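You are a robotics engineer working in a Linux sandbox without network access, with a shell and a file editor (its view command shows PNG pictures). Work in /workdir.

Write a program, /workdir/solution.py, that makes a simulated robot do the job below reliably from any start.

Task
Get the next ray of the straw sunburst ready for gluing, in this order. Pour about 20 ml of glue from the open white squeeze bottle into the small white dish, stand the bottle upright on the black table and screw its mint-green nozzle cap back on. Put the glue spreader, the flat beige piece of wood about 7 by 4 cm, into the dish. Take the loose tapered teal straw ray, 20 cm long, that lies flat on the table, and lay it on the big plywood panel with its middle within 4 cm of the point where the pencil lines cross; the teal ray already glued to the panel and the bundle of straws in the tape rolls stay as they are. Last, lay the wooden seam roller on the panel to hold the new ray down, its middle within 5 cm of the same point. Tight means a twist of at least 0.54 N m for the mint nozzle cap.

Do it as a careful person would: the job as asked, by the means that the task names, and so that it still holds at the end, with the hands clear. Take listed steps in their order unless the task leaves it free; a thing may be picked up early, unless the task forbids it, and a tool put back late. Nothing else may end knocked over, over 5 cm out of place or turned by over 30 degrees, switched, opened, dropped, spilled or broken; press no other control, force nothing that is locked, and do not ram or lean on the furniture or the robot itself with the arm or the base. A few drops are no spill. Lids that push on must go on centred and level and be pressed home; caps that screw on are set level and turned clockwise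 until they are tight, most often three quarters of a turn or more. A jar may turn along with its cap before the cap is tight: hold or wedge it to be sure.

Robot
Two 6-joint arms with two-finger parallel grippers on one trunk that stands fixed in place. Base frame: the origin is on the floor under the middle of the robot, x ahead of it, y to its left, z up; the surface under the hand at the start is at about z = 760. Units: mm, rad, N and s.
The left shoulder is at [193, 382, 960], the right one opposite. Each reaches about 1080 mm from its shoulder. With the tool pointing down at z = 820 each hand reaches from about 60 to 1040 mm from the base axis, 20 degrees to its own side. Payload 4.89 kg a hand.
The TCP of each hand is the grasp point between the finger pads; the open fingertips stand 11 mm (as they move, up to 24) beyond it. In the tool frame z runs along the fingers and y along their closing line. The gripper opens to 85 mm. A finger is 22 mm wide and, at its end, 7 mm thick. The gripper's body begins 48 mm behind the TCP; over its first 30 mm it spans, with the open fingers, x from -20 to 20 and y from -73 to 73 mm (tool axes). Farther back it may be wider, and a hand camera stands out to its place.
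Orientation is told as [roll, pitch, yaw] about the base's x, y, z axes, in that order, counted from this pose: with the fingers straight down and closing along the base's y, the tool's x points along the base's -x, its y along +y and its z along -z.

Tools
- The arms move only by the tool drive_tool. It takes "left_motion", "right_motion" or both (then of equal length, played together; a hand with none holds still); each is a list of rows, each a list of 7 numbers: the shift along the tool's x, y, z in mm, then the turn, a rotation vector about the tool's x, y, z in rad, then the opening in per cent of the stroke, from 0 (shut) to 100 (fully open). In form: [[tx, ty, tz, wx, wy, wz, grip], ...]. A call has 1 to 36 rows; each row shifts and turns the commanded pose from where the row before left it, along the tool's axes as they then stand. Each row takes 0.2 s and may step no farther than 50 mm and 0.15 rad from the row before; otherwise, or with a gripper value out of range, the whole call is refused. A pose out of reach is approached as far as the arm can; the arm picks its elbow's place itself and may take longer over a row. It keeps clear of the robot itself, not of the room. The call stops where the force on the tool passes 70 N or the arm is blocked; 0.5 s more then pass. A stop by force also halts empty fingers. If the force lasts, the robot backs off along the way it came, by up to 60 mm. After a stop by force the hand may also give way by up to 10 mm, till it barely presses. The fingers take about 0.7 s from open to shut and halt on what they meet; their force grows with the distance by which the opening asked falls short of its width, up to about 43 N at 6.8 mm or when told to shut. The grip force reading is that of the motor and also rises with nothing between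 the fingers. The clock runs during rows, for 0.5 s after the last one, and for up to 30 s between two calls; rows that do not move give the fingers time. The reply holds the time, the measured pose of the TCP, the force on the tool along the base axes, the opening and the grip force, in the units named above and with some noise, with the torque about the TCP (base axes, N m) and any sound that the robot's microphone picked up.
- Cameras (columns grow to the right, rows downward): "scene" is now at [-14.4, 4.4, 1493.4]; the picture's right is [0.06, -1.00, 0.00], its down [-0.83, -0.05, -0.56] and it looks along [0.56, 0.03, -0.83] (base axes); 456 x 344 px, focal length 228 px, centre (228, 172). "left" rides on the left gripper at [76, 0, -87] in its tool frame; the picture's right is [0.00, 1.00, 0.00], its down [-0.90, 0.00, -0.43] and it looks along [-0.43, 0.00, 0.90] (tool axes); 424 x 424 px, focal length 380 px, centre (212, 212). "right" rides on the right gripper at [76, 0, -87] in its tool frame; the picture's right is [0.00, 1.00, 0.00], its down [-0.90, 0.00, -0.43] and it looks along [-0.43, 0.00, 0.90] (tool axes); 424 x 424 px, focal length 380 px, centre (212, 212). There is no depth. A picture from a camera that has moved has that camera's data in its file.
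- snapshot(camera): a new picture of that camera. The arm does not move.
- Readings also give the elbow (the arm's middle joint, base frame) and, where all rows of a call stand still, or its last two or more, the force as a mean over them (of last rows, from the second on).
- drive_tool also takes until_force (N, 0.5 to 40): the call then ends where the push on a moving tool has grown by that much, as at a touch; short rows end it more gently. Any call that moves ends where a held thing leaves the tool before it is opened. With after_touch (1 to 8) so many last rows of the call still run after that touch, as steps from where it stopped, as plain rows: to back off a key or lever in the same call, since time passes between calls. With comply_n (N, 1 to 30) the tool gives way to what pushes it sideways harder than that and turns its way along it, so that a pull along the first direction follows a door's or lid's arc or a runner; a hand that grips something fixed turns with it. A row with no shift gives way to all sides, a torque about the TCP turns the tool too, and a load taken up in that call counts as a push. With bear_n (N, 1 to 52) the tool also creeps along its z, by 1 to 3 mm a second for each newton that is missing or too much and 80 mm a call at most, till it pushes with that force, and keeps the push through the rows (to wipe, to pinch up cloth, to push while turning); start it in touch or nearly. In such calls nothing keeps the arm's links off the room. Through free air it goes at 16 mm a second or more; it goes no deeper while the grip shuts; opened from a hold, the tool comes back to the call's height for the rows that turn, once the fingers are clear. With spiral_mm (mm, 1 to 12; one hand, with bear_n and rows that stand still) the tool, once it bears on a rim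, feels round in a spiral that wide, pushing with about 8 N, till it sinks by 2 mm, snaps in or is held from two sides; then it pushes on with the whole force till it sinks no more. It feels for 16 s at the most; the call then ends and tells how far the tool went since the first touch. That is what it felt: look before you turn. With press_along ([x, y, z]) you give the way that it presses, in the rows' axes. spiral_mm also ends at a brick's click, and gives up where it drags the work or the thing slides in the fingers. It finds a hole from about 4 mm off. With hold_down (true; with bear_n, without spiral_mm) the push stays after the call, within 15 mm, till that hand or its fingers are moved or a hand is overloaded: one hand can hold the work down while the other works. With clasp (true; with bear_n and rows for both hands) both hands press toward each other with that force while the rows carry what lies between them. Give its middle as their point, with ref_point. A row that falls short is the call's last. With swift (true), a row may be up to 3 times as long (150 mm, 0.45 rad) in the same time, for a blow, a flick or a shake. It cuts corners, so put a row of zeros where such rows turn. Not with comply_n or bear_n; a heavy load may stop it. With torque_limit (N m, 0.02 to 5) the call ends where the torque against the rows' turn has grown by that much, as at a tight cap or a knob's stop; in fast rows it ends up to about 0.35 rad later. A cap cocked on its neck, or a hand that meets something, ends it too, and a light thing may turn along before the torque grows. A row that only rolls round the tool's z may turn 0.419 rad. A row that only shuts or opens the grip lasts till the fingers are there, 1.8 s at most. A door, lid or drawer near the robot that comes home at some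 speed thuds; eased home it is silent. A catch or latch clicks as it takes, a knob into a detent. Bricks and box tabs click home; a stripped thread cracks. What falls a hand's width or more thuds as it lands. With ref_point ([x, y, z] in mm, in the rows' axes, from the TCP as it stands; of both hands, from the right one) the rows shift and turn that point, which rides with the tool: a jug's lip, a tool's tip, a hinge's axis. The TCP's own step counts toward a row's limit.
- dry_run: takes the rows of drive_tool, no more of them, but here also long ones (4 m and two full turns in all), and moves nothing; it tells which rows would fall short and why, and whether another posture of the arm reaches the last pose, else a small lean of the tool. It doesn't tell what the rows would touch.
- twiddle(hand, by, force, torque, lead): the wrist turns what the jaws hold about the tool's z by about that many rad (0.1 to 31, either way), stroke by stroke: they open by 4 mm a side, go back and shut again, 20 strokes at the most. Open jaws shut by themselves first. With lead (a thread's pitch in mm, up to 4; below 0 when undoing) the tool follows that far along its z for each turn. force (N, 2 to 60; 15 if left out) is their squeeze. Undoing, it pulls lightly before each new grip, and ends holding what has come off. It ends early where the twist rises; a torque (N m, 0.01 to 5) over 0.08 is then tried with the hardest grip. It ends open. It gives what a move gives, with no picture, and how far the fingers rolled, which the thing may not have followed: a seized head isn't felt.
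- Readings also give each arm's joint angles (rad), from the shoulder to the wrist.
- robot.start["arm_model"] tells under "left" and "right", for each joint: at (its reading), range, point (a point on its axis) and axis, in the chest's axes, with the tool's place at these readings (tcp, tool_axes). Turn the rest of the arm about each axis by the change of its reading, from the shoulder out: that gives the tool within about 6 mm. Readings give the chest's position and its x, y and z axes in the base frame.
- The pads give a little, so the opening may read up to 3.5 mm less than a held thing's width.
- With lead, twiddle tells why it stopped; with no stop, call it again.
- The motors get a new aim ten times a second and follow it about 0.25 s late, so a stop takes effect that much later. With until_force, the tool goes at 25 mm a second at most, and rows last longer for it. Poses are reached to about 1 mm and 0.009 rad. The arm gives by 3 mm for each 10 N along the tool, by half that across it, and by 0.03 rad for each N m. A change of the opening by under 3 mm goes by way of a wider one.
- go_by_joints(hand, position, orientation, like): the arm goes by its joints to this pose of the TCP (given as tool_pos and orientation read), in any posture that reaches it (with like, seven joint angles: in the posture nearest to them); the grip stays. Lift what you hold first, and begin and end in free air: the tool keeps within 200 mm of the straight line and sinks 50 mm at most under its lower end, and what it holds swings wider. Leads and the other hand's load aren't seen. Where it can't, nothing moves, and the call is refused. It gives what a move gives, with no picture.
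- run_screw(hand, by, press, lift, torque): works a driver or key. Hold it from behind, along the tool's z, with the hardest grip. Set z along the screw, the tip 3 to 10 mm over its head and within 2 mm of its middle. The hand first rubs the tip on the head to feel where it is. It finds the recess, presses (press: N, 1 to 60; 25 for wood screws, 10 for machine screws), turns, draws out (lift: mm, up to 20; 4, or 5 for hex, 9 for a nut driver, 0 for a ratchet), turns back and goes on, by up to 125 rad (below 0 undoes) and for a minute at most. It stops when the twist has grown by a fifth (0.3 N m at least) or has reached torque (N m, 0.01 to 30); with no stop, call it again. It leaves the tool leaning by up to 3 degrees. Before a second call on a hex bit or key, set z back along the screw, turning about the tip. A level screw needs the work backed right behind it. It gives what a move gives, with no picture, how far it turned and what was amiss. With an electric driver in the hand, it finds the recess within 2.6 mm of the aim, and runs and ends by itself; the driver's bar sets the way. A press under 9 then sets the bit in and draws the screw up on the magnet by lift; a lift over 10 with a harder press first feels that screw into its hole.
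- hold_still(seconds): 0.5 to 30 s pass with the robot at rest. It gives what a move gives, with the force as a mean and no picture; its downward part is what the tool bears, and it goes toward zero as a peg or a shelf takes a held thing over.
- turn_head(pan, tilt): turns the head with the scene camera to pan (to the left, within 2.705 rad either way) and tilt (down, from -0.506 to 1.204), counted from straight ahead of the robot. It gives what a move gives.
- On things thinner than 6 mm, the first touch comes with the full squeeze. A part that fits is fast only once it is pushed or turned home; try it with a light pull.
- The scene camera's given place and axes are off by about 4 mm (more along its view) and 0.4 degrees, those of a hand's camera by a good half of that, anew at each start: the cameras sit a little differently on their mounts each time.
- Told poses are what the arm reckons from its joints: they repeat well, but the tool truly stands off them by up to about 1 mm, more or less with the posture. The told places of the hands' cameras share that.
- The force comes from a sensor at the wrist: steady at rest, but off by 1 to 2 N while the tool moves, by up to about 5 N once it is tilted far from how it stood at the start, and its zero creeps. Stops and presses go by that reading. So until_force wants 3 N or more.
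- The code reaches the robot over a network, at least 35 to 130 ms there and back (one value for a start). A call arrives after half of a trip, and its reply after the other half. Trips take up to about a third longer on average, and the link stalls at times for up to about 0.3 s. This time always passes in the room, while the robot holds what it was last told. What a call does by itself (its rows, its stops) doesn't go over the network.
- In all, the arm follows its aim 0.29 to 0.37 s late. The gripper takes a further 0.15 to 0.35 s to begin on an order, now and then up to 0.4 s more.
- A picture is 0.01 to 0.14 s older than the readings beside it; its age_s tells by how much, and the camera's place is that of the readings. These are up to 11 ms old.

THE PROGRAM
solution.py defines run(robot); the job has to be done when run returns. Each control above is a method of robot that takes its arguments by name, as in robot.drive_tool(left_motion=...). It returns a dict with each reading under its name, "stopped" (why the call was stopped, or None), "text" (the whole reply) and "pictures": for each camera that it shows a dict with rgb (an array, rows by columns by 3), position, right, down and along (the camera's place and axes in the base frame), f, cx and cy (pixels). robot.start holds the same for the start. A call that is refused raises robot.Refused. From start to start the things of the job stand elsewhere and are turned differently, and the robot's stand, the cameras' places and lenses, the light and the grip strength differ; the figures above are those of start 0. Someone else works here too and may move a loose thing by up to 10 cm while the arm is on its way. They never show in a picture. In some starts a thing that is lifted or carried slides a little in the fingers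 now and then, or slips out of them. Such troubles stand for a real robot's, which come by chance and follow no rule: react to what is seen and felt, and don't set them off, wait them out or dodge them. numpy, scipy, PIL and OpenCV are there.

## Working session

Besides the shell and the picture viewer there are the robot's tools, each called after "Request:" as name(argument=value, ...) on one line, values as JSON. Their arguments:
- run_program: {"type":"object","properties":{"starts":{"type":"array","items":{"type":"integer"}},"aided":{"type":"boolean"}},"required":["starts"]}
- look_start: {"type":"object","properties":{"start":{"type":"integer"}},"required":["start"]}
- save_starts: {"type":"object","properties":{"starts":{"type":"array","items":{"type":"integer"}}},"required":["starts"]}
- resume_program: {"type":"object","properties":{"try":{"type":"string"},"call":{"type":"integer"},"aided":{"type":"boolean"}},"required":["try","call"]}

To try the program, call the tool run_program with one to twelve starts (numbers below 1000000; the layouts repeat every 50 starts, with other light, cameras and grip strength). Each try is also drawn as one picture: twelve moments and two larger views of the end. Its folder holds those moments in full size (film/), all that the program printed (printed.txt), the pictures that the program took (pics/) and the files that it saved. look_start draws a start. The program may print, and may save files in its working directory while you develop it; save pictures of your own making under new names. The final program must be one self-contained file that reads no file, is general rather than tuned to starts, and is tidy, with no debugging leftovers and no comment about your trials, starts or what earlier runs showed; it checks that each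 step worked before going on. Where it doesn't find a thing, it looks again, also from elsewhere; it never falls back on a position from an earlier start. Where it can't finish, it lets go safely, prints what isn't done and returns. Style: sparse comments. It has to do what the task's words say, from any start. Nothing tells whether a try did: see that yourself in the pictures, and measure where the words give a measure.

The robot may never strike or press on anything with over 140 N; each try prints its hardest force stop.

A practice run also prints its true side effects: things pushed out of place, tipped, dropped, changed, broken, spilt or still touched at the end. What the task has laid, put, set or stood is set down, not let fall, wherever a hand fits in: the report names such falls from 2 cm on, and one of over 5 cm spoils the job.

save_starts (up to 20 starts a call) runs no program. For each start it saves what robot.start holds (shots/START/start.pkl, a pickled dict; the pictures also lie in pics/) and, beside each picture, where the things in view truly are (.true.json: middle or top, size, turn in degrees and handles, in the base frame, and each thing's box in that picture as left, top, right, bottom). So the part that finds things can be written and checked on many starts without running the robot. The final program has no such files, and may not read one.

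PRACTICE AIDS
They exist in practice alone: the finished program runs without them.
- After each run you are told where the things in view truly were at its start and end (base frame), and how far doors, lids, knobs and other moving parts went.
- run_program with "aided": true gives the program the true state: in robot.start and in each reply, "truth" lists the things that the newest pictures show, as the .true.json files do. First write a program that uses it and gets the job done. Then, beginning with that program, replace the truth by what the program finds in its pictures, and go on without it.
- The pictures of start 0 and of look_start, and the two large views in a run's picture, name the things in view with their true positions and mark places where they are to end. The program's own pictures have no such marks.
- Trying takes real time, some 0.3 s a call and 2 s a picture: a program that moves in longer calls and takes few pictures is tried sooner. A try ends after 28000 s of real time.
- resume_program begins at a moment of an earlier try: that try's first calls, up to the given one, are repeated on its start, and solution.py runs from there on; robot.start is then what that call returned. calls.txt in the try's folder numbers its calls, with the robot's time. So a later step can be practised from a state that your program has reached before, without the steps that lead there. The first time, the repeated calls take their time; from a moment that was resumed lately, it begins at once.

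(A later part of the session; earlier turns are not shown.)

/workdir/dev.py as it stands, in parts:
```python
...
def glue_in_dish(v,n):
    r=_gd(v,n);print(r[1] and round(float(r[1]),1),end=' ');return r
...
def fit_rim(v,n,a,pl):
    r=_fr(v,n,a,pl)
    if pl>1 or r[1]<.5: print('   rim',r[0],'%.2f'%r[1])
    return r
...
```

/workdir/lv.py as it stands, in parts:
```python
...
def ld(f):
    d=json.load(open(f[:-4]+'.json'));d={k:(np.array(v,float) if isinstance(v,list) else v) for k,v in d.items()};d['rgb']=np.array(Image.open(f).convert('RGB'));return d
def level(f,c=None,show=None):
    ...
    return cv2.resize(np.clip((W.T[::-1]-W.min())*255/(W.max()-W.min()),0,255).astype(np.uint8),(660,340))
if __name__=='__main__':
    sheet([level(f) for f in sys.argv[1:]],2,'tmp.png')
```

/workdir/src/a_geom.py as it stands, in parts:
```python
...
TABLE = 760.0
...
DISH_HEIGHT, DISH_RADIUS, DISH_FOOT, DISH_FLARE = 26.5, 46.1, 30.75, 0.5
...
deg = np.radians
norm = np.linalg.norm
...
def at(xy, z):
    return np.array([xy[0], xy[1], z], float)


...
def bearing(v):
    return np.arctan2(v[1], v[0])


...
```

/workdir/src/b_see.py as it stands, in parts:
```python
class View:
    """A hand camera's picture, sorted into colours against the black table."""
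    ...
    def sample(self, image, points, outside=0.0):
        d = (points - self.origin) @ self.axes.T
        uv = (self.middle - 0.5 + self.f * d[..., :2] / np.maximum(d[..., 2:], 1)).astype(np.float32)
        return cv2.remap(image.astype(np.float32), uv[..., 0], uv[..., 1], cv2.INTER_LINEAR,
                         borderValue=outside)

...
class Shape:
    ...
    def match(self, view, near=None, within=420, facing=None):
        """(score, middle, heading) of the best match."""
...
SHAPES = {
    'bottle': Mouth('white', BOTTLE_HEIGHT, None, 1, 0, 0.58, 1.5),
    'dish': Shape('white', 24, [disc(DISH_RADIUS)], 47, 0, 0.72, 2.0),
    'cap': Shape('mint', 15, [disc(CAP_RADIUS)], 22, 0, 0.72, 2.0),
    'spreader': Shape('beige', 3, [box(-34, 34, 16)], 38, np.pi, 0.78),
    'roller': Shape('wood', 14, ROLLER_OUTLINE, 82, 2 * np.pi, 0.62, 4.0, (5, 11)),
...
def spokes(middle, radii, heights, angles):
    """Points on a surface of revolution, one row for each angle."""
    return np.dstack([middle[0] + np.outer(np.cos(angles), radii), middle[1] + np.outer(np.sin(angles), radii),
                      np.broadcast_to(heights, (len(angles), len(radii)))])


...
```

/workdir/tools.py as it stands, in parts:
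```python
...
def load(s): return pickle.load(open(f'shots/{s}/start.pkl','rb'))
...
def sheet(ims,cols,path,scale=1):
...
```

```bash
cd /workdir; grep -h "match ray" runs/02[23]_*/log.txt runs/02[12]_*/printed.txt | head -40; echo; cut -c1-200 runs/023_start55/log.txt | sed -n 1,140p
```

```text
   match ray 0.97 [ 600.47 -179.24] 357
   match ray 0.95 [ 601.47 -180.24] -3
   match ray 0.97 [ 506.78 -178.09] 2
   match ray 0.55 [ 994.5 1026.9] 86
   match ray 0.54 [ 995.5 1028.9] 86
   match ray 0.55 [992.5 971.9] 268
   match ray 0.55 [ 994.5 1028.9] 86
   match ray 0.98 [653.19 -82.29] 357
   match ray 0.98 [650.19 -82.29] -3
   match ray 0.97 [557.88 -80.14] 2
   match ray 0.97 [599.98 -78.49] 357
   match ray 0.94 [599.98 -79.49] -3
   match ray 0.91 [508.38 -77.35] 2
   match ray 0.99 [647.51 -75.67] 357
   match ray 0.96 [651.51 -74.67] -2
   match ray 0.95 [558.78 -73.82] 2
   match ray 0.97 [ 600.54 -182.79] 357
   match ray 0.93 [ 600.54 -182.79] -3
   match ray 0.91 [ 507.48 -179.64] 2
   match ray 0.71 [ 550.28 -130.19] 357
   match ray 0.96 [ 551.28 -130.19] 357
   match ray 0.92 [ 550.28 -130.19] -3
   match ray 0.86 [ 457.98 -129.04] 2
   match ray 0.97 [ 599.24 -179.21] 357
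   match ray 0.94 [ 600.24 -180.21] -2
   match ray 0.91 [ 506.38 -179.36] 2
   match ray 0.96 [ 649.42 -126.7 ] 357
   match ray 0.93 [ 649.42 -127.7 ] -3
   match ray 0.91 [ 555.98 -124.56] 2

   match 0.92 [652. 201.] 45
  [16 t58] right.feel [] -> False [377.3 -68.5 772. ] 0.0
  [17 t60] right.feel [] -> True [388.4 -68.9 771.9] 0.0
   match dish 0.94 [717.86 619.73] 0
   match bottle 0.97 [570.36 592.23] 0
   plan reach the bottle -0.722 cost 0
   match bottle 0.88 [569.86 591.23] 0
  [29 t85] left.grip [0] -> 69.1 [568.1 593.6 802.1] 69.1
   [30] truth bottle [571. 592. 863.] 150.0 0 off [ -3.   2. -31.]
   plan see the dish (1.31 320 -2.09) cost 48
36.4    plan pour -0.436 cost 0
   plan carry it (0.285 0 0) cost 0
   [34] truth bottle [695. 623. 876.] 166.0 1 off [ -3.   2. -31.] [ -52. -160.   36.]
   [35] truth bottle [644. 648. 851.] -175.0 70 off [-28.  12.  -7.] [  -1. -185.   61.]
36.4    [37] truth bottle [642. 648. 843.] -156.0 80 off [-29.  12.  -2.] [   1. -184.   69.]
36.4 36.0 36.0 36.0 36.0 36.0 36.0 36.0 36.4 36.4 36.4 36.0 36.8 36.0 36.0 37.2 36.0 38.0 37.6 27.8 42.6 43.9 30.1 33.6 36.4 31.6 33.6    rim [717.39 612.68] 0.49
36.4 43.1 54.5 46.5 46.9 45.6 46.5 48.7 50.4 51.8 52.2 54.9 69.7    [117] truth bottle [641. 649. 844.] -161.0 78 off [-28.  12.  -3.] [   2. -185.   68.]
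   wait 7 tq 0.02 t 154
66.2    [120] truth bottle [695. 623. 875.] 166.0 0 off [ -3.   2. -32.] [ -52. -159.   37.]
   plan stand the bottle -2.04 cost 8
   plan carry it (-1.6 -60 35) cost 46
   [125] truth bottle [450. 265. 869.] 75.0 0 off [  1.   3. -31.]
   [126] truth bottle [450. 265. 833.] 75.0 0 off [  1.   3. -31.]
  [126 t182] left.feel [] -> True [450.8 267.7 802.3] 69.1
  [127 t184] left.grip [85.0] -> 85.3 [450.8 267.7 802.3] 85.3
   plan hold the bottle 0.873 cost 4
   match bottle 0.90 [448.9 265.5] 0
  [136 t210] right.grip [0] -> 70.5 [446.1 261.5 803.9] 70.5
   match bottle 0.92 [448.4 266.5] 0
  [138 t213] left.twist [3.141592653589793, 0.3] -> None [451.6 264.2 951.7] 85.3
   match bottle 0.77 [450.4 266. ] 0
   plan reach the cap 2.7 cost 0
   match cap 0.93 [459.15 421.57] 0
  [145 t228] left.feel [] -> False [461.4 421.5 786.2] 66.4
  [146 t229] left.grip [39] -> 41.6 [461.4 421.5 786.2] 41.6
  [147 t230] left.grip [62] -> 62.4 [461.4 421.5 786.3] 62.4
  [149 t236] left.grip [0] -> 42.4 [461.4 421.4 786.4] 42.4
   [150] truth cap [461. 421. 946.] 90.0 0 off [-1.  0.  1.] [ -15. -159. -142.]
   plan carry it (-0.0502 0 0) cost 0
   [151] truth cap [451. 267. 947.] 88.0 1 off [-1. -0.  0.] [  -5.   -5. -143.]
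   wait 0.5 tq 0.02 t 243
   [153] truth cap [450. 267. 932.] 88.0 1 off [-0. -0.  0.] [  -4.   -5. -128.]
  [153 t245] left.feel [] -> True [449.8 266.8 932.5] 42.4
  [155 t256] left.twist [np.float64(5.397), 0.12] -> None [451.2 265.8 932.4] 42.4
   [156] truth cap [460. 267. 925.] 137.0 22 off [-9. -1.  8.] [ -14.   -5. -121.]
  [156 t257] left.grip [52] -> 52.4 [451.2 265.8 932.5] 52.4
  [157 t261] left.twist [-5.4, 0.4] -> None [450.2 267.  930.2] 52.4
  [158 t263] left.grip [0] -> 43.2 [450.3 266.8 930.2] 43.2
   [159] truth cap [446. 274. 924.] -105.0 22 off [ 3. -7.  6.] [   1.  -12. -120.]
   [160] truth cap [455. 273. 924.] -172.0 22 off [-5. -6.  6.] [  -8.  -12. -120.]
  [160 t277] left.twist [np.float64(5.404), 0.12] -> None [449.8 266.8 929.8] 43.2
   [161] truth cap [450. 267. 924.] -169.0 1 off [-1.  0.  6.] [  -4.   -6. -120.]
  [161 t279] left.grip [52] -> 51.6 [449.3 267.3 930.2] 51.6
  [162 t282] left.twist [-5.4, 0.4] -> None [450.1 266.5 928.2] 51.6
  [163 t284] left.grip [0] -> 42.4 [450.  266.4 928.4] 42.4
  [165 t295] left.twist [np.float64(5.402), 0.12] -> None [449.6 266.7 924.8] 42.4
  [166 t297] left.grip [52] -> 52.4 [449.8 266.5 924.8] 52.4
  [167 t300] left.twist [-5.4, 0.4] -> None [450.1 266.5 923.5] 52.4
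  [168 t302] left.grip [0] -> 42.4 [450.  266.  923.7] 42.4
   [169] STOP stopped in row 20 (left hand): the torque grew by the amount asked; the commanded pose is now the measured one
  [169 t307] left.twist [np.float64(5.4), 0.12] -> stopped in row 20 (left hand): the torque grew by the amount asked; the commanded pose is now the measured one [449.9 265.8 922.6] 42.4
   [170] STOP it has come off its thread and is still held
   [170] truth cap [450. 266. 931.] -120.0 1 off [-1.  0.  3.] [  -3.   -4. -126.]
  [171 t347] left.grip [0] -> 42.4 [448.9 266.4 934. ] 42.4
   [172] truth cap [450. 267. 960.] -120.0 1 off [-2. -0.  3.] [  -3.   -5. -155.]
  [172 t350] left.feel [] -> False [448.5 266.7 963.2] 42.4
Trouble: the cap did not go down its thread.
   plan carry it (0.073 0 150) cost 166
   [173] truth cap [463. 422. 824.] -115.0 0 off [-1. -0.  3.] [ -16. -160.  -19.]
   [174] truth cap [463. 422. 786.] -115.0 0 off [-1. -0.  3.] [ -16. -160.   19.]
  [174 t358] left.feel [] -> True [461.6 421.9 789.4] 42.4
  [175 t359] left.grip [58.4] -> 58.3 [461.5 421.9 789.3] 58.3
  [179 t370] right.grip [85.0] -> 85.3 [446.7 262.2 804.7] 85.3
   plan hold the bottle 0.873 cost 4
   match bottle 0.90 [448.9  266.75] 0
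  [188 t398] right.grip [0] -> 70.5 [445.8 262.7 803.5] 70.5
   match bottle 0.92 [447.9  267.75] 0
  [190 t401] left.twist [3.141592653589793, 0.3] -> None [449.3 266.6 951.1] 58.3
   match bottle 0.75 [450.4  267.25] 0
   plan reach the cap 2.7 cost 0
   match cap 0.92 [462.48 423.57] 0
  [197 t415] left.feel [] -> False [461.6 422.5 785.5] 65.9
  [198 t416] left.grip [39] -> 42.1 [461.5 422.5 785.4] 42.1
  [199 t418] left.grip [62] -> 62.4 [461.6 422.5 785.5] 62.4
  [201 t423] left.grip [0] -> 42.4 [460.4 422.4 785.5] 42.4
   [202] truth cap [462. 422. 948.] -115.0 1 off [-2.  0. -1.] [ -16. -159. -144.]
   plan carry it (-0.0521 0 0) cost 0
   [203] truth cap [451. 268. 948.] -119.0 1 off [-1. -0. -2.] [  -5.   -5. -144.]
   wait 0.5 tq 0.01 t 430
   [205] truth cap [451. 268. 932.] -119.0 1 off [-1. -0. -1.] [  -5.   -5. -128.]
  [205 t432] left.feel [] -> True [449.7 267.6 930.6] 42.4
   [206] truth cap [449. 268. 922.] -6.0 0 off [-0. -1. -1.] [  -3.   -5. -119.]
  [207 t443] left.twist [np.float64(5.397), 0.12] -> None [449.1 267.4 920.2] 42.4
  [208 t445] left.grip [52] -> 52.4 [448.9 267.3 920.2] 52.4
  [209 t449] left.twist [-5.4, 0.4] -> None [449.7 267.4 919.2] 52.4
  [210 t450] left.grip [0] -> 42.4 [449.8 267.2 919.4] 42.4
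   [211] STOP stopped in row 28 (left hand): the torque grew by the amount asked; the commanded pose is now the measured one
  [211 t457] left.twist [np.float64(5.407), 0.12] -> stopped in row 28 (left hand): the torque grew by the amount asked; the commanded pose is now the measured one [449.  267.2 917.7] 42.4
   wait 0.5 tq -0.45 t 458
  [213 t459] left.twist [0.04, 0.02] -> None [449.3 267.2 917.7] 42.4
   wait 0.5 tq 0.13 t 460
  [215 t461] left.twist [0.04, 0.02] -> None [449.3 267.2 917.7] 42.4
   wait 0.5 tq 0.52 t 462
  [217 t463] left.twist [0.04, 0.02] -> None [449.3 267.3 917.7] 42.4
   wait 0.5 tq 0.63 t 464
  [219 t465] left.twist [0.04, 0.02] -> None [449.4 267.3 917.6] 42.4
   wait 0.5 tq 0.7 t 466
  [221 t468] left.twist [0.04, 0.02] -> None [449.4 267.4 917.6] 42.4
   wait 0.5 tq 0.77 t 469
  [223 t470] left.twist [0.04, 0.02] -> None [449.4 267.5 917.6] 42.4
   wait 0.5 tq 0.75 t 471
  [225 t472] left.twist [0.04, 0.02] -> None [449.7 267.8 917.4] 42.4
   wait 0.5 tq 0.88 t 473
  [227 t475] left.grip [60] -> 60.5 [449.7 267.8 917.4] 60.5
  [229 t477] right.grip [85.0] -> 85.3 [446.1 263.1 803.7] 85.3
   match dish 0.95 [717.54 620.04] 0
   match spreader 0.97 [733.86 489.73] 72
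   plan move the spreader (left (0 0 0) 0) cost 0
   match spreader 0.96 [731.86 489.73] 72
  [241 t502] left.feel [] -> True [732.7 489.5 780.4] 48.3
  [243 t504] left.grip [0] -> 31.6 [732.6 489.4 783.2] 31.6
   [244] truth spreader [733. 488. 804.] -108.0 0 off [-0.  1. 21.]
   plan carry it (-1.26 0 0) cost 0
   [245] truth spreader [716. 621. 805.] -180.0 0 off [ 1. -1. 21.]
   rim [716.11 618.88] 1.00
   held [716.18 621.54] [717.54 620.04 806.4 ]
   [247] truth spreader [715. 618. 781.] -180.0 0 off [ 2. -0. 22.]
   [248] truth spreader [715. 618. 777.] -180.0 0 off [ 2. -0. 26.]
  [248 t511] left.grip [44] -> 44.3 [716.5 617.9 802.5] 44.3
   match spreader 0.48 [756.54 620.04] 85
   match roller 0.93 [563.77 -99.02] 182
   match ray 0.55 [ 994.5 1026.9] 86
Trouble: the right hand cannot reach [ 993. 1002.  880.].
  [264 t551] left.grip [85.0] -> 84.8 [ 381.1  599.5 1142.2] 84.8
  [265 t552] right.grip [85.0] -> 85.3 [ 350.  -479.7 1141.2] 85.3
   match roller 0.93 [563.77 -99.02] 182
   match ray 0.54 [ 995.5 1028.9] 86
Trouble: the right hand cannot reach [ 994. 1004.  880.].
  [273 t573] left.grip [85.0] -> 84.8 [ 379.9  599.6 1137.7] 84.8
  [274 t574] right.grip [85.0] -> 85.3 [ 350.6 -480.3 1139.2] 85.3
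```

```bash
cd /workdir; cat > lvall.py <<'EOF'
import sys,glob,json,io,contextlib
from lv import *
def ml(h): return np.pi*((DISH_FOOT+DISH_FLARE*h)**3-(DISH_FOOT+DISH_FLARE*11.5)**3)/(3000*DISH_FLARE)
ims=[]
for run in sys.argv[1:]:
    fs=[f for f in sorted(glob.glob(run+'/pics/*_left.png')+glob.glob(run+'/pics/*_right.png')) if 880<json.load(open(f[:-4]+'.json'))['position'][2]<925 and json.load(open(f[:-4]+'.json'))['along'][2]<-.7]
    for f in fs[-1:]:
        o=io.StringIO()
        with contextlib.redirect_stdout(o): im=level(f)
        t=o.getvalue().split('side median')[1].split();a,b,m=float(t[0]),float(t[1]),float(t[3])
        print(f,'h %.2f %.2f mid %.2f'%(a,b,m),'ml %.1f %.1f mid %.1f'%(ml(a),ml(b),ml(m)))
        ims+=[cv2.resize(ld(f)['rgb'],(340,340)),np.dstack([cv2.resize(im,(340,340))]*3)]
sheet(ims,4,'tmp.png')
EOF
python3 lvall.py runs/023_start55 runs/023_start63 runs/023_start119 runs/022_start71; ls runs/023_start55/pics | grep png | tr '\n' ' '
```

```text
runs/023_start55/pics/283_left.png h 13.07 17.97 mid 17.57 ml 6.7 29.6 mid 27.6
runs/023_start63/pics/234_left.png h 13.85 16.25 mid 15.37 ml 10.2 21.2 mid 17.1
runs/023_start119/pics/226_left.png h 11.02 16.32 mid 16.00 ml -2.0 21.6 mid 20.0
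runs/022_start71/pics/216_left.png h 10.17 16.47 mid 16.07 ml -5.4 22.3 mid 20.4
000_left.png 000_right.png 000_scene.png 002_right.png 004_right.png 007_left.png 010_left.png 012_left.png 015_left.png 030_left.png 032_left.png 036_left.png 044_right.png 048_right.png 050_right.png 053_right.png 055_right.png 057_right.png 059_right.png 061_right.png 063_right.png 066_right.png 068_right.png 070_right.png 072_right.png 074_right.png 076_right.png 079_right.png 081_right.png 083_right.png 085_right.png 087_right.png 089_right.png 092_right.png 094_right.png 096_right.png 098_right.png 100_right.png 102_right.png 104_right.png 107_right.png 109_right.png 111_right.png 113_right.png 115_right.png 117_right.png 119_right.png 122_right.png 124_right.png 126_right.png 128_right.png 130_right.png 132_right.png 134_right.png 138_right.png 144_right.png 158_left.png 161_left.png 163_left.png 168_left.png 218_left.png 221_left.png 223_left.png 228_left.png 271_left.png 273_left.png 275_left.png 283_left.png 288_left.png 292_right.png 295_right.png 299_left.png 305_right.png 309_left.png 315_right.png 318_left.png 325_right.png 328_left.png 
```

View /workdir/tmp.png

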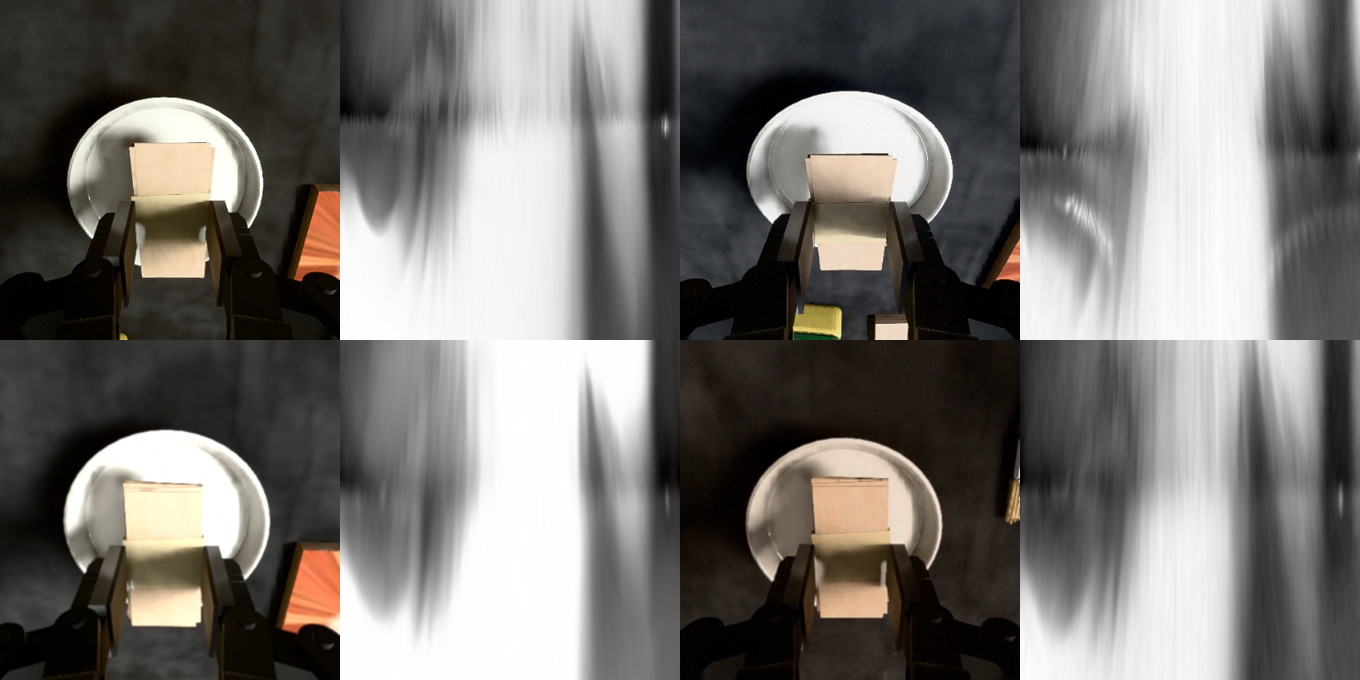

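```bash
cd /workdir; cat > gv.py <<'EOF'
import sys,glob,json
from lv import *
def gauge_pics(run):
    fs=sorted(glob.glob(run+'/pics/*_right.png'));P=[np.array(json.load(open(f[:-4]+'.json'))['position']) for f in fs]
    k=int(np.argmax([sum(norm(p-q)<3 for q in P) for p in P]))
    return [f for f,p in zip(fs,P) if norm(p-P[k])<3]
def crop(f,c,half=70,size=220):
    d=ld(f);v=View(d,85);x=(at(c,775)-v.origin)@v.axes.T;u=(v.middle+v.f*x[:2]/x[2]).astype(int)
    return cv2.resize(d['rgb'][max(u[1]-half,0):u[1]+half,max(u[0]-half,0):u[0]+half],(size,size),interpolation=cv2.INTER_CUBIC)
if __name__=='__main__':
    run=sys.argv[1];c=np.array(eval(sys.argv[2]),float);fs=gauge_pics(run);ims=[]
    for f in [fs[i] for i in eval(sys.argv[3])]:
        m,ml=glue_in_dish(View(ld(f),85),c)
        im=crop(f,c);cv2.putText(im,'%s %s'%(f[-13:-10],ml and round(ml,1)),(2,14),0,.5,(255,255,0),1);ims.append(im)
    print(len(fs));sheet(ims,6,'tmp.png')
EOF
python3 gv.py runs/023_start55 "(717.5,619)" "[0,1]+list(range(-22,0))"
```

```text
43
```

View /workdir/tmp.png

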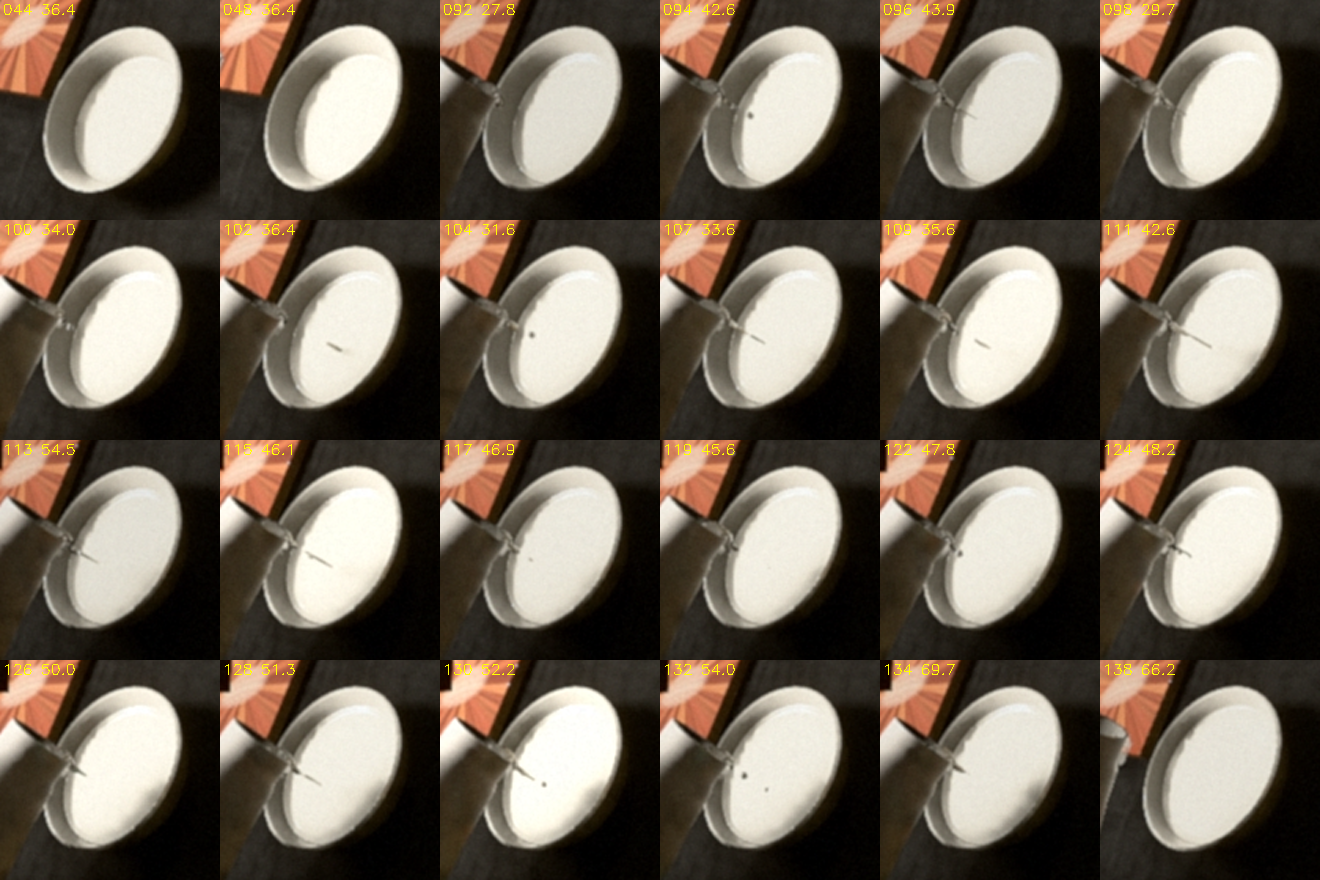

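```bash
cd /workdir; cat > gp.py <<'EOF'
from gv import *
import pickle,os
RUNS=[r for r in sorted(glob.glob('runs/02[1-9]_start*')+glob.glob('runs/0[3-9][0-9]_start*')) if len(glob.glob(r+'/pics/*_right.png'))>22]
H=np.arange(5,27,.1)
def walls(run):
    c='tmp/walls_%s.pkl'%run[5:]
    if os.path.exists(c): return pickle.load(open(c,'rb'))
    fs=gauge_pics(run);v=View(ld(fs[0]),85)
    near=(v.origin+v.axes[2]*(TABLE+30-v.origin[2])/v.axes[2,2])[:2];out=[]
    near=SHAPES['dish'].match(v,near,60)[1]
    for f in fs:
        v=View(ld(f),85);far=bearing(near-v.origin[:2]);m,sh=fit_rim(v,near,far,.01)
        P=spokes(m,DISH_FOOT+DISH_FLARE*H,TABLE+H,far+deg(np.arange(-80,81)))
        out.append((np.dstack([v.sample(v.rgb[...,k],P) for k in range(3)]),m,sh,glue_in_dish(v,near)[1],f,norm(v.origin-at(m,775))))
    pickle.dump(out,open(c,'wb'));return out
if __name__=='__main__':
    rows=[]
    for run in RUNS:
        w=walls(run);print(run,len(w),round(w[0][5]),[x[3] and round(x[3]) for x in w][-24:])
        n=len(w);ims=[]
        for i in [0,n-19,n-15,n-11,n-7,n-4,n-2,n-1]:
            g=w[i][0].mean(2).T[::-1];g=np.clip((g-np.percentile(g,8))*255/(np.percentile(g,99)-np.percentile(g,8)),0,255).astype(np.uint8)
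            im=np.dstack([cv2.resize(g,(170,130))]*3).copy();cv2.putText(im,run[10:]+' %d'%(i-n),(2,125),0,.4,(255,0,0),1)
            for h in (11.5,16): y=int(130*(27-h)/22);im[y,:8]=(255,0,0);im[y,-8:]=(255,0,0)
            ims.append(im)
        rows.append(np.hstack(ims))
    Image.fromarray(np.vstack(rows)).save('tmp.png')
EOF
time python3 gp.py
```

```text
runs/021_start1 42 442 [37, 38, 28, 30, 34, 36, 38, 38, 38, 39, 40, 44, 46, 49, 50, 49, 50, 51, 54, 55, 56, 57, 60, 61]
runs/022_start69 46 333 [45, 44, 46, 48, 47, 49, 49, 49, 51, 52, 54, 54, 55, 57, 58, 60, 55, 55, 56, 55, 56, 56, 63, 59]
runs/022_start71 42 382 [37, 27, 30, 34, 35, 37, 36, 37, 38, 41, 42, 44, 46, 47, 47, 47, 47, 49, 51, 54, 54, 56, 60, 57]
runs/022_start75 44 330 [31, 34, 36, 38, 38, 39, 41, 43, 45, 47, 49, 50, 50, 51, 54, 54, 55, 55, 55, 56, 59, 60, 60, 61]
runs/023_start119 40 331 [37, 37, 37, 38, 38, 29, 32, 36, 38, 37, 38, 39, 43, 46, 49, 49, 49, 49, 53, 54, 54, 55, 58, 57]
runs/023_start55 43 326 [38, 38, 28, 43, 44, 30, 34, 36, 32, 35, 36, 43, 55, 56, 47, 46, 48, 49, 50, 52, 52, 54, 70, 66]
runs/023_start63 45 448 [44, 45, 45, 46, 47, 49, 49, 50, 51, 52, 54, 54, 55, 56, 57, 57, 58, 57, 57, 56, 57, 56, 61, 58]
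real	0m11.271s
user	0m10.929s
sys	0m0.477s
```

View /workdir/tmp.png

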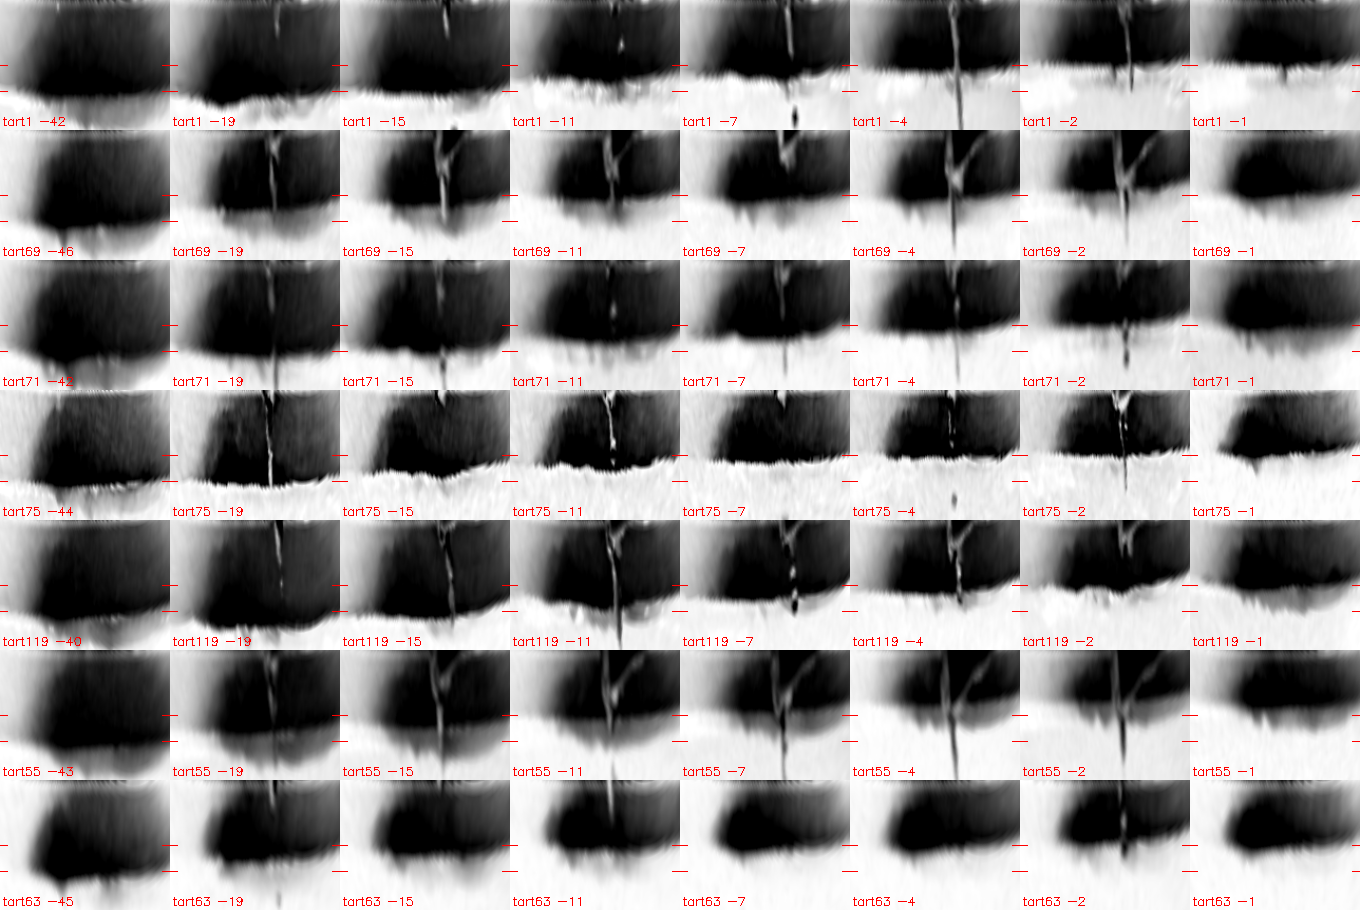

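```bash
cd /workdir; cat > gq.py <<'EOF'
from gp import *
def vol(h): return np.pi*((DISH_FOOT+DISH_FLARE*h)**3-DISH_FOOT**3)/(3000*DISH_FLARE)
def gauge(W,frac=.35,lo=-42,hi=54,sig=4,detail=False):
    k=(H>=7)&(H<23);h=H[k]
    wall=np.log(W.mean(2)[80+lo:80+hi][:,k]+1)
    fall=-ndimage.gaussian_filter1d(wall.reshape(-1,12,len(h)).mean(1),sig,axis=1,order=1)
    top=fall.max(1,keepdims=True)
    peak=(fall==ndimage.maximum_filter1d(fall,9,axis=1))&(fall>frac*np.maximum(top,np.median(top)))
    ok=peak.any(1);hs=np.where(peak,h,0).max(1)[ok]
    if detail: return hs,top.ravel()
    return vol(np.median(hs)) if ok.sum()>=3 else np.nan
if __name__=='__main__':
  for kw in (dict(),dict(frac=.25),dict(frac=.5),dict(lo=-30,hi=54)):
    print(kw)
    for run in RUNS:
        w=walls(run);g=np.array([gauge(x[0],**kw) for x in w]);b=np.median(g[:8])
        print(' ',run[5:].ljust(13),'%.1f+-%.1f'%(b,g[:12].std()),' '.join('%2.0f'%v for v in g[-25:-1]-b),'| %.1f'%(g[-1]-b))
  for run in RUNS:
    w=walls(run);print(run,*gauge(w[0][0],detail=True)[:1],*gauge(w[-1][0],detail=True))
EOF
python3 gq.py
```

```text
{}
  021_start1    37.8+-0.1  0  0  1 -9 -5 -2 -1  1  0  1  2  4  7  9 12 13 12 13 14 18 18 19 20 24 | 23.6
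  022_start69   36.9+-0.2  7  8  8 10 11 11 13 13 13 14 16 17 18 19 20 22 23 19 19 20 19 20 21 27 | 23.1
  022_start71   35.6+-0.2  1  2 -7 -4 -1  1  3  2  3  4  6  8  9 12 12 13 13 13 16 17 19 20 23 25 | 22.3
  022_start75   38.4+-0.1  1 -6 -4 -1  1 -0  1  2  6  7  9 11 12 12 13 15 16 17 17 17 18 21 22 23 | 22.8
  023_start119  36.6+-0.1  0  0  0  0  1  2 -7 -3  0  2  1  2  4  7 10 13 13 13 14 17 18 18 19 22 | 22.0
  023_start55   36.8+-0.2  1  1  2  7  7  8 11 10 11 14 15 16 19 19 22 23 25 27 27 29 31 33 34 35 | 30.4
  023_start63   36.2+-0.2  3  8  9  9 10 11 12 13 14 16 17 18 18 19 21 21 22 23 21 21 21 21 21 26 | 22.4
{'frac': 0.25}
  021_start1    37.8+-0.1  0  0  1 -9 -5 -2 -1  1  0  2  2  4  7  9 12 13 12 13 14 18 18 19 20 24 | 23.6
  022_start69   36.9+-0.2  7  8  8 10 11 11 13 13 14 14 16 17 18 20 20 22 23 19 19 20 20 21 21 27 | 23.1
  022_start71   35.6+-0.2  1  2 -7 -4 -1  1  3  2  3  4  6  8  9 12 12 13 13 13 16 17 20 20 23 25 | 22.3
  022_start75   38.4+-0.1  1 -6 -4 -1  1 -0  1  2  6  7  9 11 12 12 13 15 16 17 17 17 18 21 22 23 | 22.8
  023_start119  36.6+-0.1  0  0  0  0  1  2 -7 -3  0  2  1  2  4  8 10 13 13 13 14 17 18 18 19 22 | 22.0
  023_start55   36.8+-0.2  1  1  2  7  7  8 11 10 12 14 15 16 19 20 22 23 25 27 27 29 31 33 34 35 | 30.4
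  023_start63   36.2+-0.2  3  8  9  9 10 11 12 13 15 16 17 18 18 19 21 21 22 23 21 21 21 21 21 26 | 22.4
{'frac': 0.5}
  021_start1    37.8+-0.1  0  0  1 -9 -5 -2 -1  1  0  1  2  3  7  9 12 13 12 13 14 18 18 19 20 24 | 23.6
  022_start69   36.9+-0.2  7  8  8 10 11 11 13 13 13 14 16 17 18 19 20 22 23 19 19 20 19 20 21 27 | 23.1
  022_start71   35.6+-0.2  1  2 -7 -4 -1  1  3  2  3  4  6  8  9 12 12 13 13 13 16 17 19 20 23 25 | 22.3
  022_start75   38.4+-0.1  1 -6 -4 -1  1 -0  1  2  6  7  9 11 12 12 13 15 16 17 17 17 18 21 22 23 | 22.8
  023_start119  36.6+-0.1  0  0  0  0  1  2 -7 -3  0  2  1  2  4  7 10 13 13 13 13 17 18 18 19 22 | 22.0
  023_start55   36.8+-0.2  1  1  2  7  7  8 11 10 11 14 15 16 19 19 22 23 24 26 27 29 31 33 34 35 | 30.4
  023_start63   36.2+-0.2  3  8  9  9 10 11 12 13 14 16 17 18 18 19 21 21 22 23 21 21 21 21 21 26 | 22.4
{'lo': -30, 'hi': 54}
  021_start1    38.0+-0.2  0  0  0 -9 -5 -2 -1  1  0  1  2  4  7  9 12 12 12 12 14 17 17 19 20 23 | 22.9
  022_start69   37.0+-0.2  7  7  8 10 11 11 13 13 13 14 16 17 17 18 20 22 23 19 19 20 19 20 21 27 | 23.0
  022_start71   35.6+-0.2  2  2 -7 -4 -1  0  2  1  3  4  6  8  8 11 12 13 12 12 15 17 19 20 23 25 | 22.1
  022_start75   38.5+-0.2  1 -6 -4 -1  0 -1  1  2  5  6  9 11 12 12 13 14 16 16 17 17 18 21 22 23 | 23.0
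  023_start119  36.8+-0.2  0  0  0  0  1  2 -7 -3  0  2  0  2  3  7  9 13 13 13 14 17 18 18 19 22 | 22.3
  023_start55   36.8+-0.2  1  2  2  7  7  8 11 10 11 15 16 16 20 19 22 24 26 27 27 30 31 34 35 35 | 30.4
  023_start63   36.4+-0.3  2  7  8  9 10 11 12 13 14 15 17 18 18 19 20 21 22 23 21 21 20 21 20 26 | 22.2
runs/021_start1 [10.3 10.5 10.7 10.7 10.8 10.6 10.9 10.9] [16.2 16.3 16.3 16.  15.7 16.  15.9 16.4] [0.05 0.05 0.06 0.06 0.05 0.05 0.05 0.04]
runs/022_start69 [10.5 10.2 10.5 10.5 10.7 10.6 10.6 10.6] [15.8 15.6 15.7 15.7 15.8 15.9 15.9 15.8] [0.02 0.03 0.03 0.03 0.03 0.02 0.02 0.02]
runs/022_start71 [10.1  9.8 10.  10.4 10.6 10.4 10.2 10. ] [15.5 15.2 15.3 15.4 15.5 15.4 15.3 15.3] [0.04 0.04 0.04 0.03 0.03 0.03 0.02 0.02]
runs/022_start75 [10.9 10.7 10.7 10.8 10.9 11.  11.1 11.5] [15.8 15.7 15.8 16.  16.1 16.3 16.4 16.4] [0.04 0.03 0.04 0.04 0.04 0.04 0.03 0.03]
runs/023_start119 [10.3 10.2 10.3 10.4 10.6 10.8 10.8 10.8] [15.4 15.4 15.4 15.4 15.8 15.8 15.6 15.8] [0.04 0.04 0.04 0.04 0.04 0.03 0.03 0.03]
runs/023_start55 [10.5 10.3 10.4 10.5 10.6 10.6 10.7 10.5] [17.5 17.1 17.1 17.3 17.3 17.4 17.3 17.2] [0.03 0.03 0.04 0.03 0.04 0.03 0.03 0.03]
runs/023_start63 [10.5 10.  10.2 10.4 10.5 10.3 10.6 10.5] [15.6 15.1 15.2 15.4 15.5 15.5 15.6 15.7] [0.02 0.02 0.02 0.02 0.02 0.02 0.02 0.02]
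```

```bash
cd /workdir; for r in runs/021_start1 runs/022_start71 runs/022_start75 runs/023_start119 runs/023_start63; do echo == $r; f=$r/log.txt; [ -f $f ] || f=$r/printed.txt; grep -A22 "left.grip \[62\]" $f | grep -E "truth (cap|bottle)|feel|twist|grip \[0" | cut -c1-150 | sed 's/np.float64//; s/stopped in row.*one/STOP/'; done
```

```text
== runs/021_start1
  [142 t210] left.grip [0] -> 41.9 [512.2 470.1 786.4] 41.9
   [143] truth cap [511. 470. 947.] 90.0 1 off [ 1. -0.  0.] [ -13. -160. -143.]
   [144] truth cap [502. 314. 947.] 105.0 0 off [ 1. -0.  0.] [  -4.   -4. -143.]
   [146] truth cap [502. 313. 924.] 105.0 0 off [0. 0. 0.] [  -4.   -3. -120.]
  [146 t220] left.feel [] -> True [502.1 313.4 924.3] 41.9
  [151 t238] left.grip [0] -> 41.9 [501.8 313.7 919.5] 41.9
== runs/022_start71
   [144] truth cap [511. 373. 786.] 90.0 0 off [-0. -0.  0.] [ -11. -161.   18.]
  [144 t223] left.grip [0] -> 42.0 [510.8 372.9 786.3] 42.0
   [145] truth cap [510. 373. 948.] 90.0 0 off [-0.  0. -0.] [ -10. -161. -144.]
   [146] truth cap [502. 215. 947.] 89.0 1 off [-1. -0.  0.] [  -2.   -3. -144.]
   [148] truth cap [502. 215. 924.] 89.0 0 off [-1.  0.  0.] [  -2.   -3. -120.]
  [148 t233] left.feel [] -> True [501.3 215.1 924.5] 42.0
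   [149] truth cap [501. 215. 921.] -158.0 0 off [ 0. -1.  0.] [  -1.   -3. -118.]
  [150 t243] left.twist [(5.398), 0.12] -> None [501.  214.1 920.6] 42.0
  [152 t248] left.twist [-5.4, 0.4] -> None [501.6 214.6 919.1] 52.0
  [153 t250] left.grip [0] -> 42.0 [501.4 214.4 919.1] 42.0
  [154 t255] left.twist [(5.405), 0.12] -> stopped in row 20 (left hand): the torque grew by the amount asked; the commanded pose is now the
  [156 t257] left.twist [0.04, 0.02] -> None [502.  214.5 917.8] 42.0
  [158 t259] left.twist [0.04, 0.02] -> None [502.  214.6 917.8] 42.0
  [160 t261] left.twist [0.04, 0.02] -> None [502.  214.6 917.8] 42.0
== runs/022_start75
  [148 t236] left.grip [0] -> 42.3 [559.9 417.3 786.6] 42.3
   [149] truth cap [560. 418. 947.] 89.0 0 off [-0. -0.  1.] [  -9. -157. -143.]
   [150] truth cap [553. 265. 947.] 92.0 1 off [0. 0. 0.] [  -2.   -4. -143.]
   [152] truth cap [554. 265. 924.] 92.0 0 off [-1.  0.  1.] [  -3.   -4. -120.]
  [152 t246] left.feel [] -> True [553.3 265.  924.9] 42.3
   [153] truth cap [554. 265. 921.] -150.0 0 off [-0. -0.  1.] [  -3.   -4. -117.]
  [154 t257] left.twist [(5.402), 0.12] -> None [554.  265.  921.3] 42.3
  [156 t262] left.twist [-5.4, 0.4] -> None [553.8 265.3 919.3] 52.5
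  [157 t264] left.grip [0] -> 42.3 [553.8 265.1 919.5] 42.3
  [158 t269] left.twist [(5.4), 0.12] -> stopped in row 21 (left hand): the torque grew by the amount asked; the commanded pose is now the m
  [160 t271] left.twist [0.04, 0.02] -> None [553.9 264.8 918.1] 42.3
  [162 t273] left.twist [0.04, 0.02] -> None [554.  264.9 918.1] 42.3
  [164 t276] left.twist [0.04, 0.02] -> None [554.  264.9 918.1] 42.3
  [166 t278] left.twist [0.04, 0.02] -> None [554.  264.9 918.1] 42.3
== runs/023_start119
  [143 t230] left.grip [0] -> 42.2 [513.9 370.7 785.7] 42.2
   [144] truth cap [515. 371. 947.] 91.0 0 off [-1.  0. -1.] [ -15. -157. -143.]
   [145] truth cap [504. 214. 947.] 76.0 0 off [-1.  0. -0.] [  -4.   -0. -143.]
   [147] truth cap [504. 214. 932.] 76.0 0 off [-1.  0. -0.] [  -4.   -0. -128.]
  [147 t239] left.feel [] -> True [503.2 214.4 931.6] 42.2
   [148] truth cap [503. 215. 923.] -166.0 1 off [-0. -2. -0.] [  -3.   -1. -119.]
  [149 t250] left.twist [(5.402), 0.12] -> None [501.8 214.2 922. ] 42.2
  [151 t255] left.twist [-5.4, 0.4] -> None [502.6 214.6 921. ] 52.2
  [152 t258] left.grip [0] -> 42.2 [502.5 214.5 921.1] 42.2
  [154 t267] left.twist [(5.395), 0.12] -> stopped in row 4 (left hand): the torque grew by the amount asked; the commanded pose is now the 
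  [156 t269] left.twist [0.04, 0.02] -> None [502.6 214.8 918.1] 42.2
  [158 t271] left.twist [0.04, 0.02] -> None [502.7 214.8 918.1] 42.2
  [160 t273] left.twist [0.04, 0.02] -> None [502.7 214.8 918.1] 42.2
  [162 t275] left.twist [0.04, 0.02] -> None [502.4 214.5 918.2] 42.2
== runs/023_start63
   [154] truth cap [561. 473. 786.] 90.0 0 off [-0. -1. -0.] [  -9. -168.   17.]
  [154 t252] left.grip [0] -> 42.5 [560.9 472.4 785.9] 42.5
   [155] truth cap [561. 473. 947.] 90.0 0 off [-0.  0.  0.] [  -9. -168. -144.]
   [156] truth cap [555. 308. 947.] 90.0 0 off [-0.  0.  0.] [  -3.   -3. -144.]
   [158] truth cap [555. 308. 924.] 90.0 0 off [-0.  0.  0.] [  -3.   -3. -121.]
  [158 t262] left.feel [] -> True [554.8 308.2 924.1] 42.5
  [160 t273] left.twist [(5.390000000000001), 0.12] -> None [555.  308.2 920.6] 42.5
  [162 t278] left.twist [-5.4, 0.4] -> None [555.  308.3 919. ] 52.3
  [163 t280] left.grip [0] -> 42.5 [555.  308.3 919.1] 42.5
  [164 t285] left.twist [(5.41), 0.12] -> stopped in row 20 (left hand): the torque grew by the amount asked; the commanded pose is now the 
  [166 t287] left.twist [0.04, 0.02] -> None [554.7 308.3 917.8] 42.5
  [168 t289] left.twist [0.04, 0.02] -> None [554.7 308.3 917.8] 42.5
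  [170 t292] left.twist [0.04, 0.02] -> None [554.7 308.3 917.8] 42.5
  [172 t294] left.twist [0.04, 0.02] -> None [554.7 308.3 917.8] 42.5
```

```bash
cd /workdir; cat > rv.py <<'EOF'
from lv import *
import glob
ims=[]
for f in ['002_right','004_right','292_right','295_right','299_left']:
    d=ld('runs/023_start55/pics/%s.png'%f);v=View(d,85)
    print(f,d['position'],SHAPES['ray'].match(v),SHAPES['ray'].match(v,np.array([550,-130.]),30))
    m=np.dstack([v.masks['beige'],v.masks['teal'],v.masks['teal']])*255
    if f[:3] in('002','292','299'): ims+=[d['rgb'],m.astype(np.uint8)]
sheet(ims,2,'tmp.png')
EOF
python3 rv.py
```

```text
002_right [ 403.9   30.2 1258.5] (np.float32(0.48433942), array([1009.77, -202.02]), np.float64(5.916831683168318)) (np.float32(0.40874794), array([ 545., -128.]), np.float64(6.237623762376239))
004_right [ 404.9 -261.  1258.7] (np.float32(0.4997123), array([ 545.33, -124.34]), np.float64(6.237623762376239)) (np.float32(0.4995176), array([ 545., -124.]), np.float64(6.237623762376239))
292_right [ 579.7  123.7 1049. ] (np.float32(1.8126385e-16), array([816.52, 423.52]), np.float64(5.524752475247525)) (np.float32(-1.0), array([ 511., -169.]), np.float64(-0.04752475247524753))
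295_right [ 458.2 -166.5 1177.4] (np.float32(0.49205217), array([ 543.54, -128.24]), np.float64(6.237623762376239)) (np.float32(0.49325275), array([ 544., -128.]), np.float64(6.237623762376239))
299_left [ 729.6  908.9 1131.1] (np.float32(0.5503395), array([992.15, 970.36]), np.float64(4.681188118811882)) (np.float32(-1.0), array([ 511., -169.]), np.float64(-0.04752475247524753))
```

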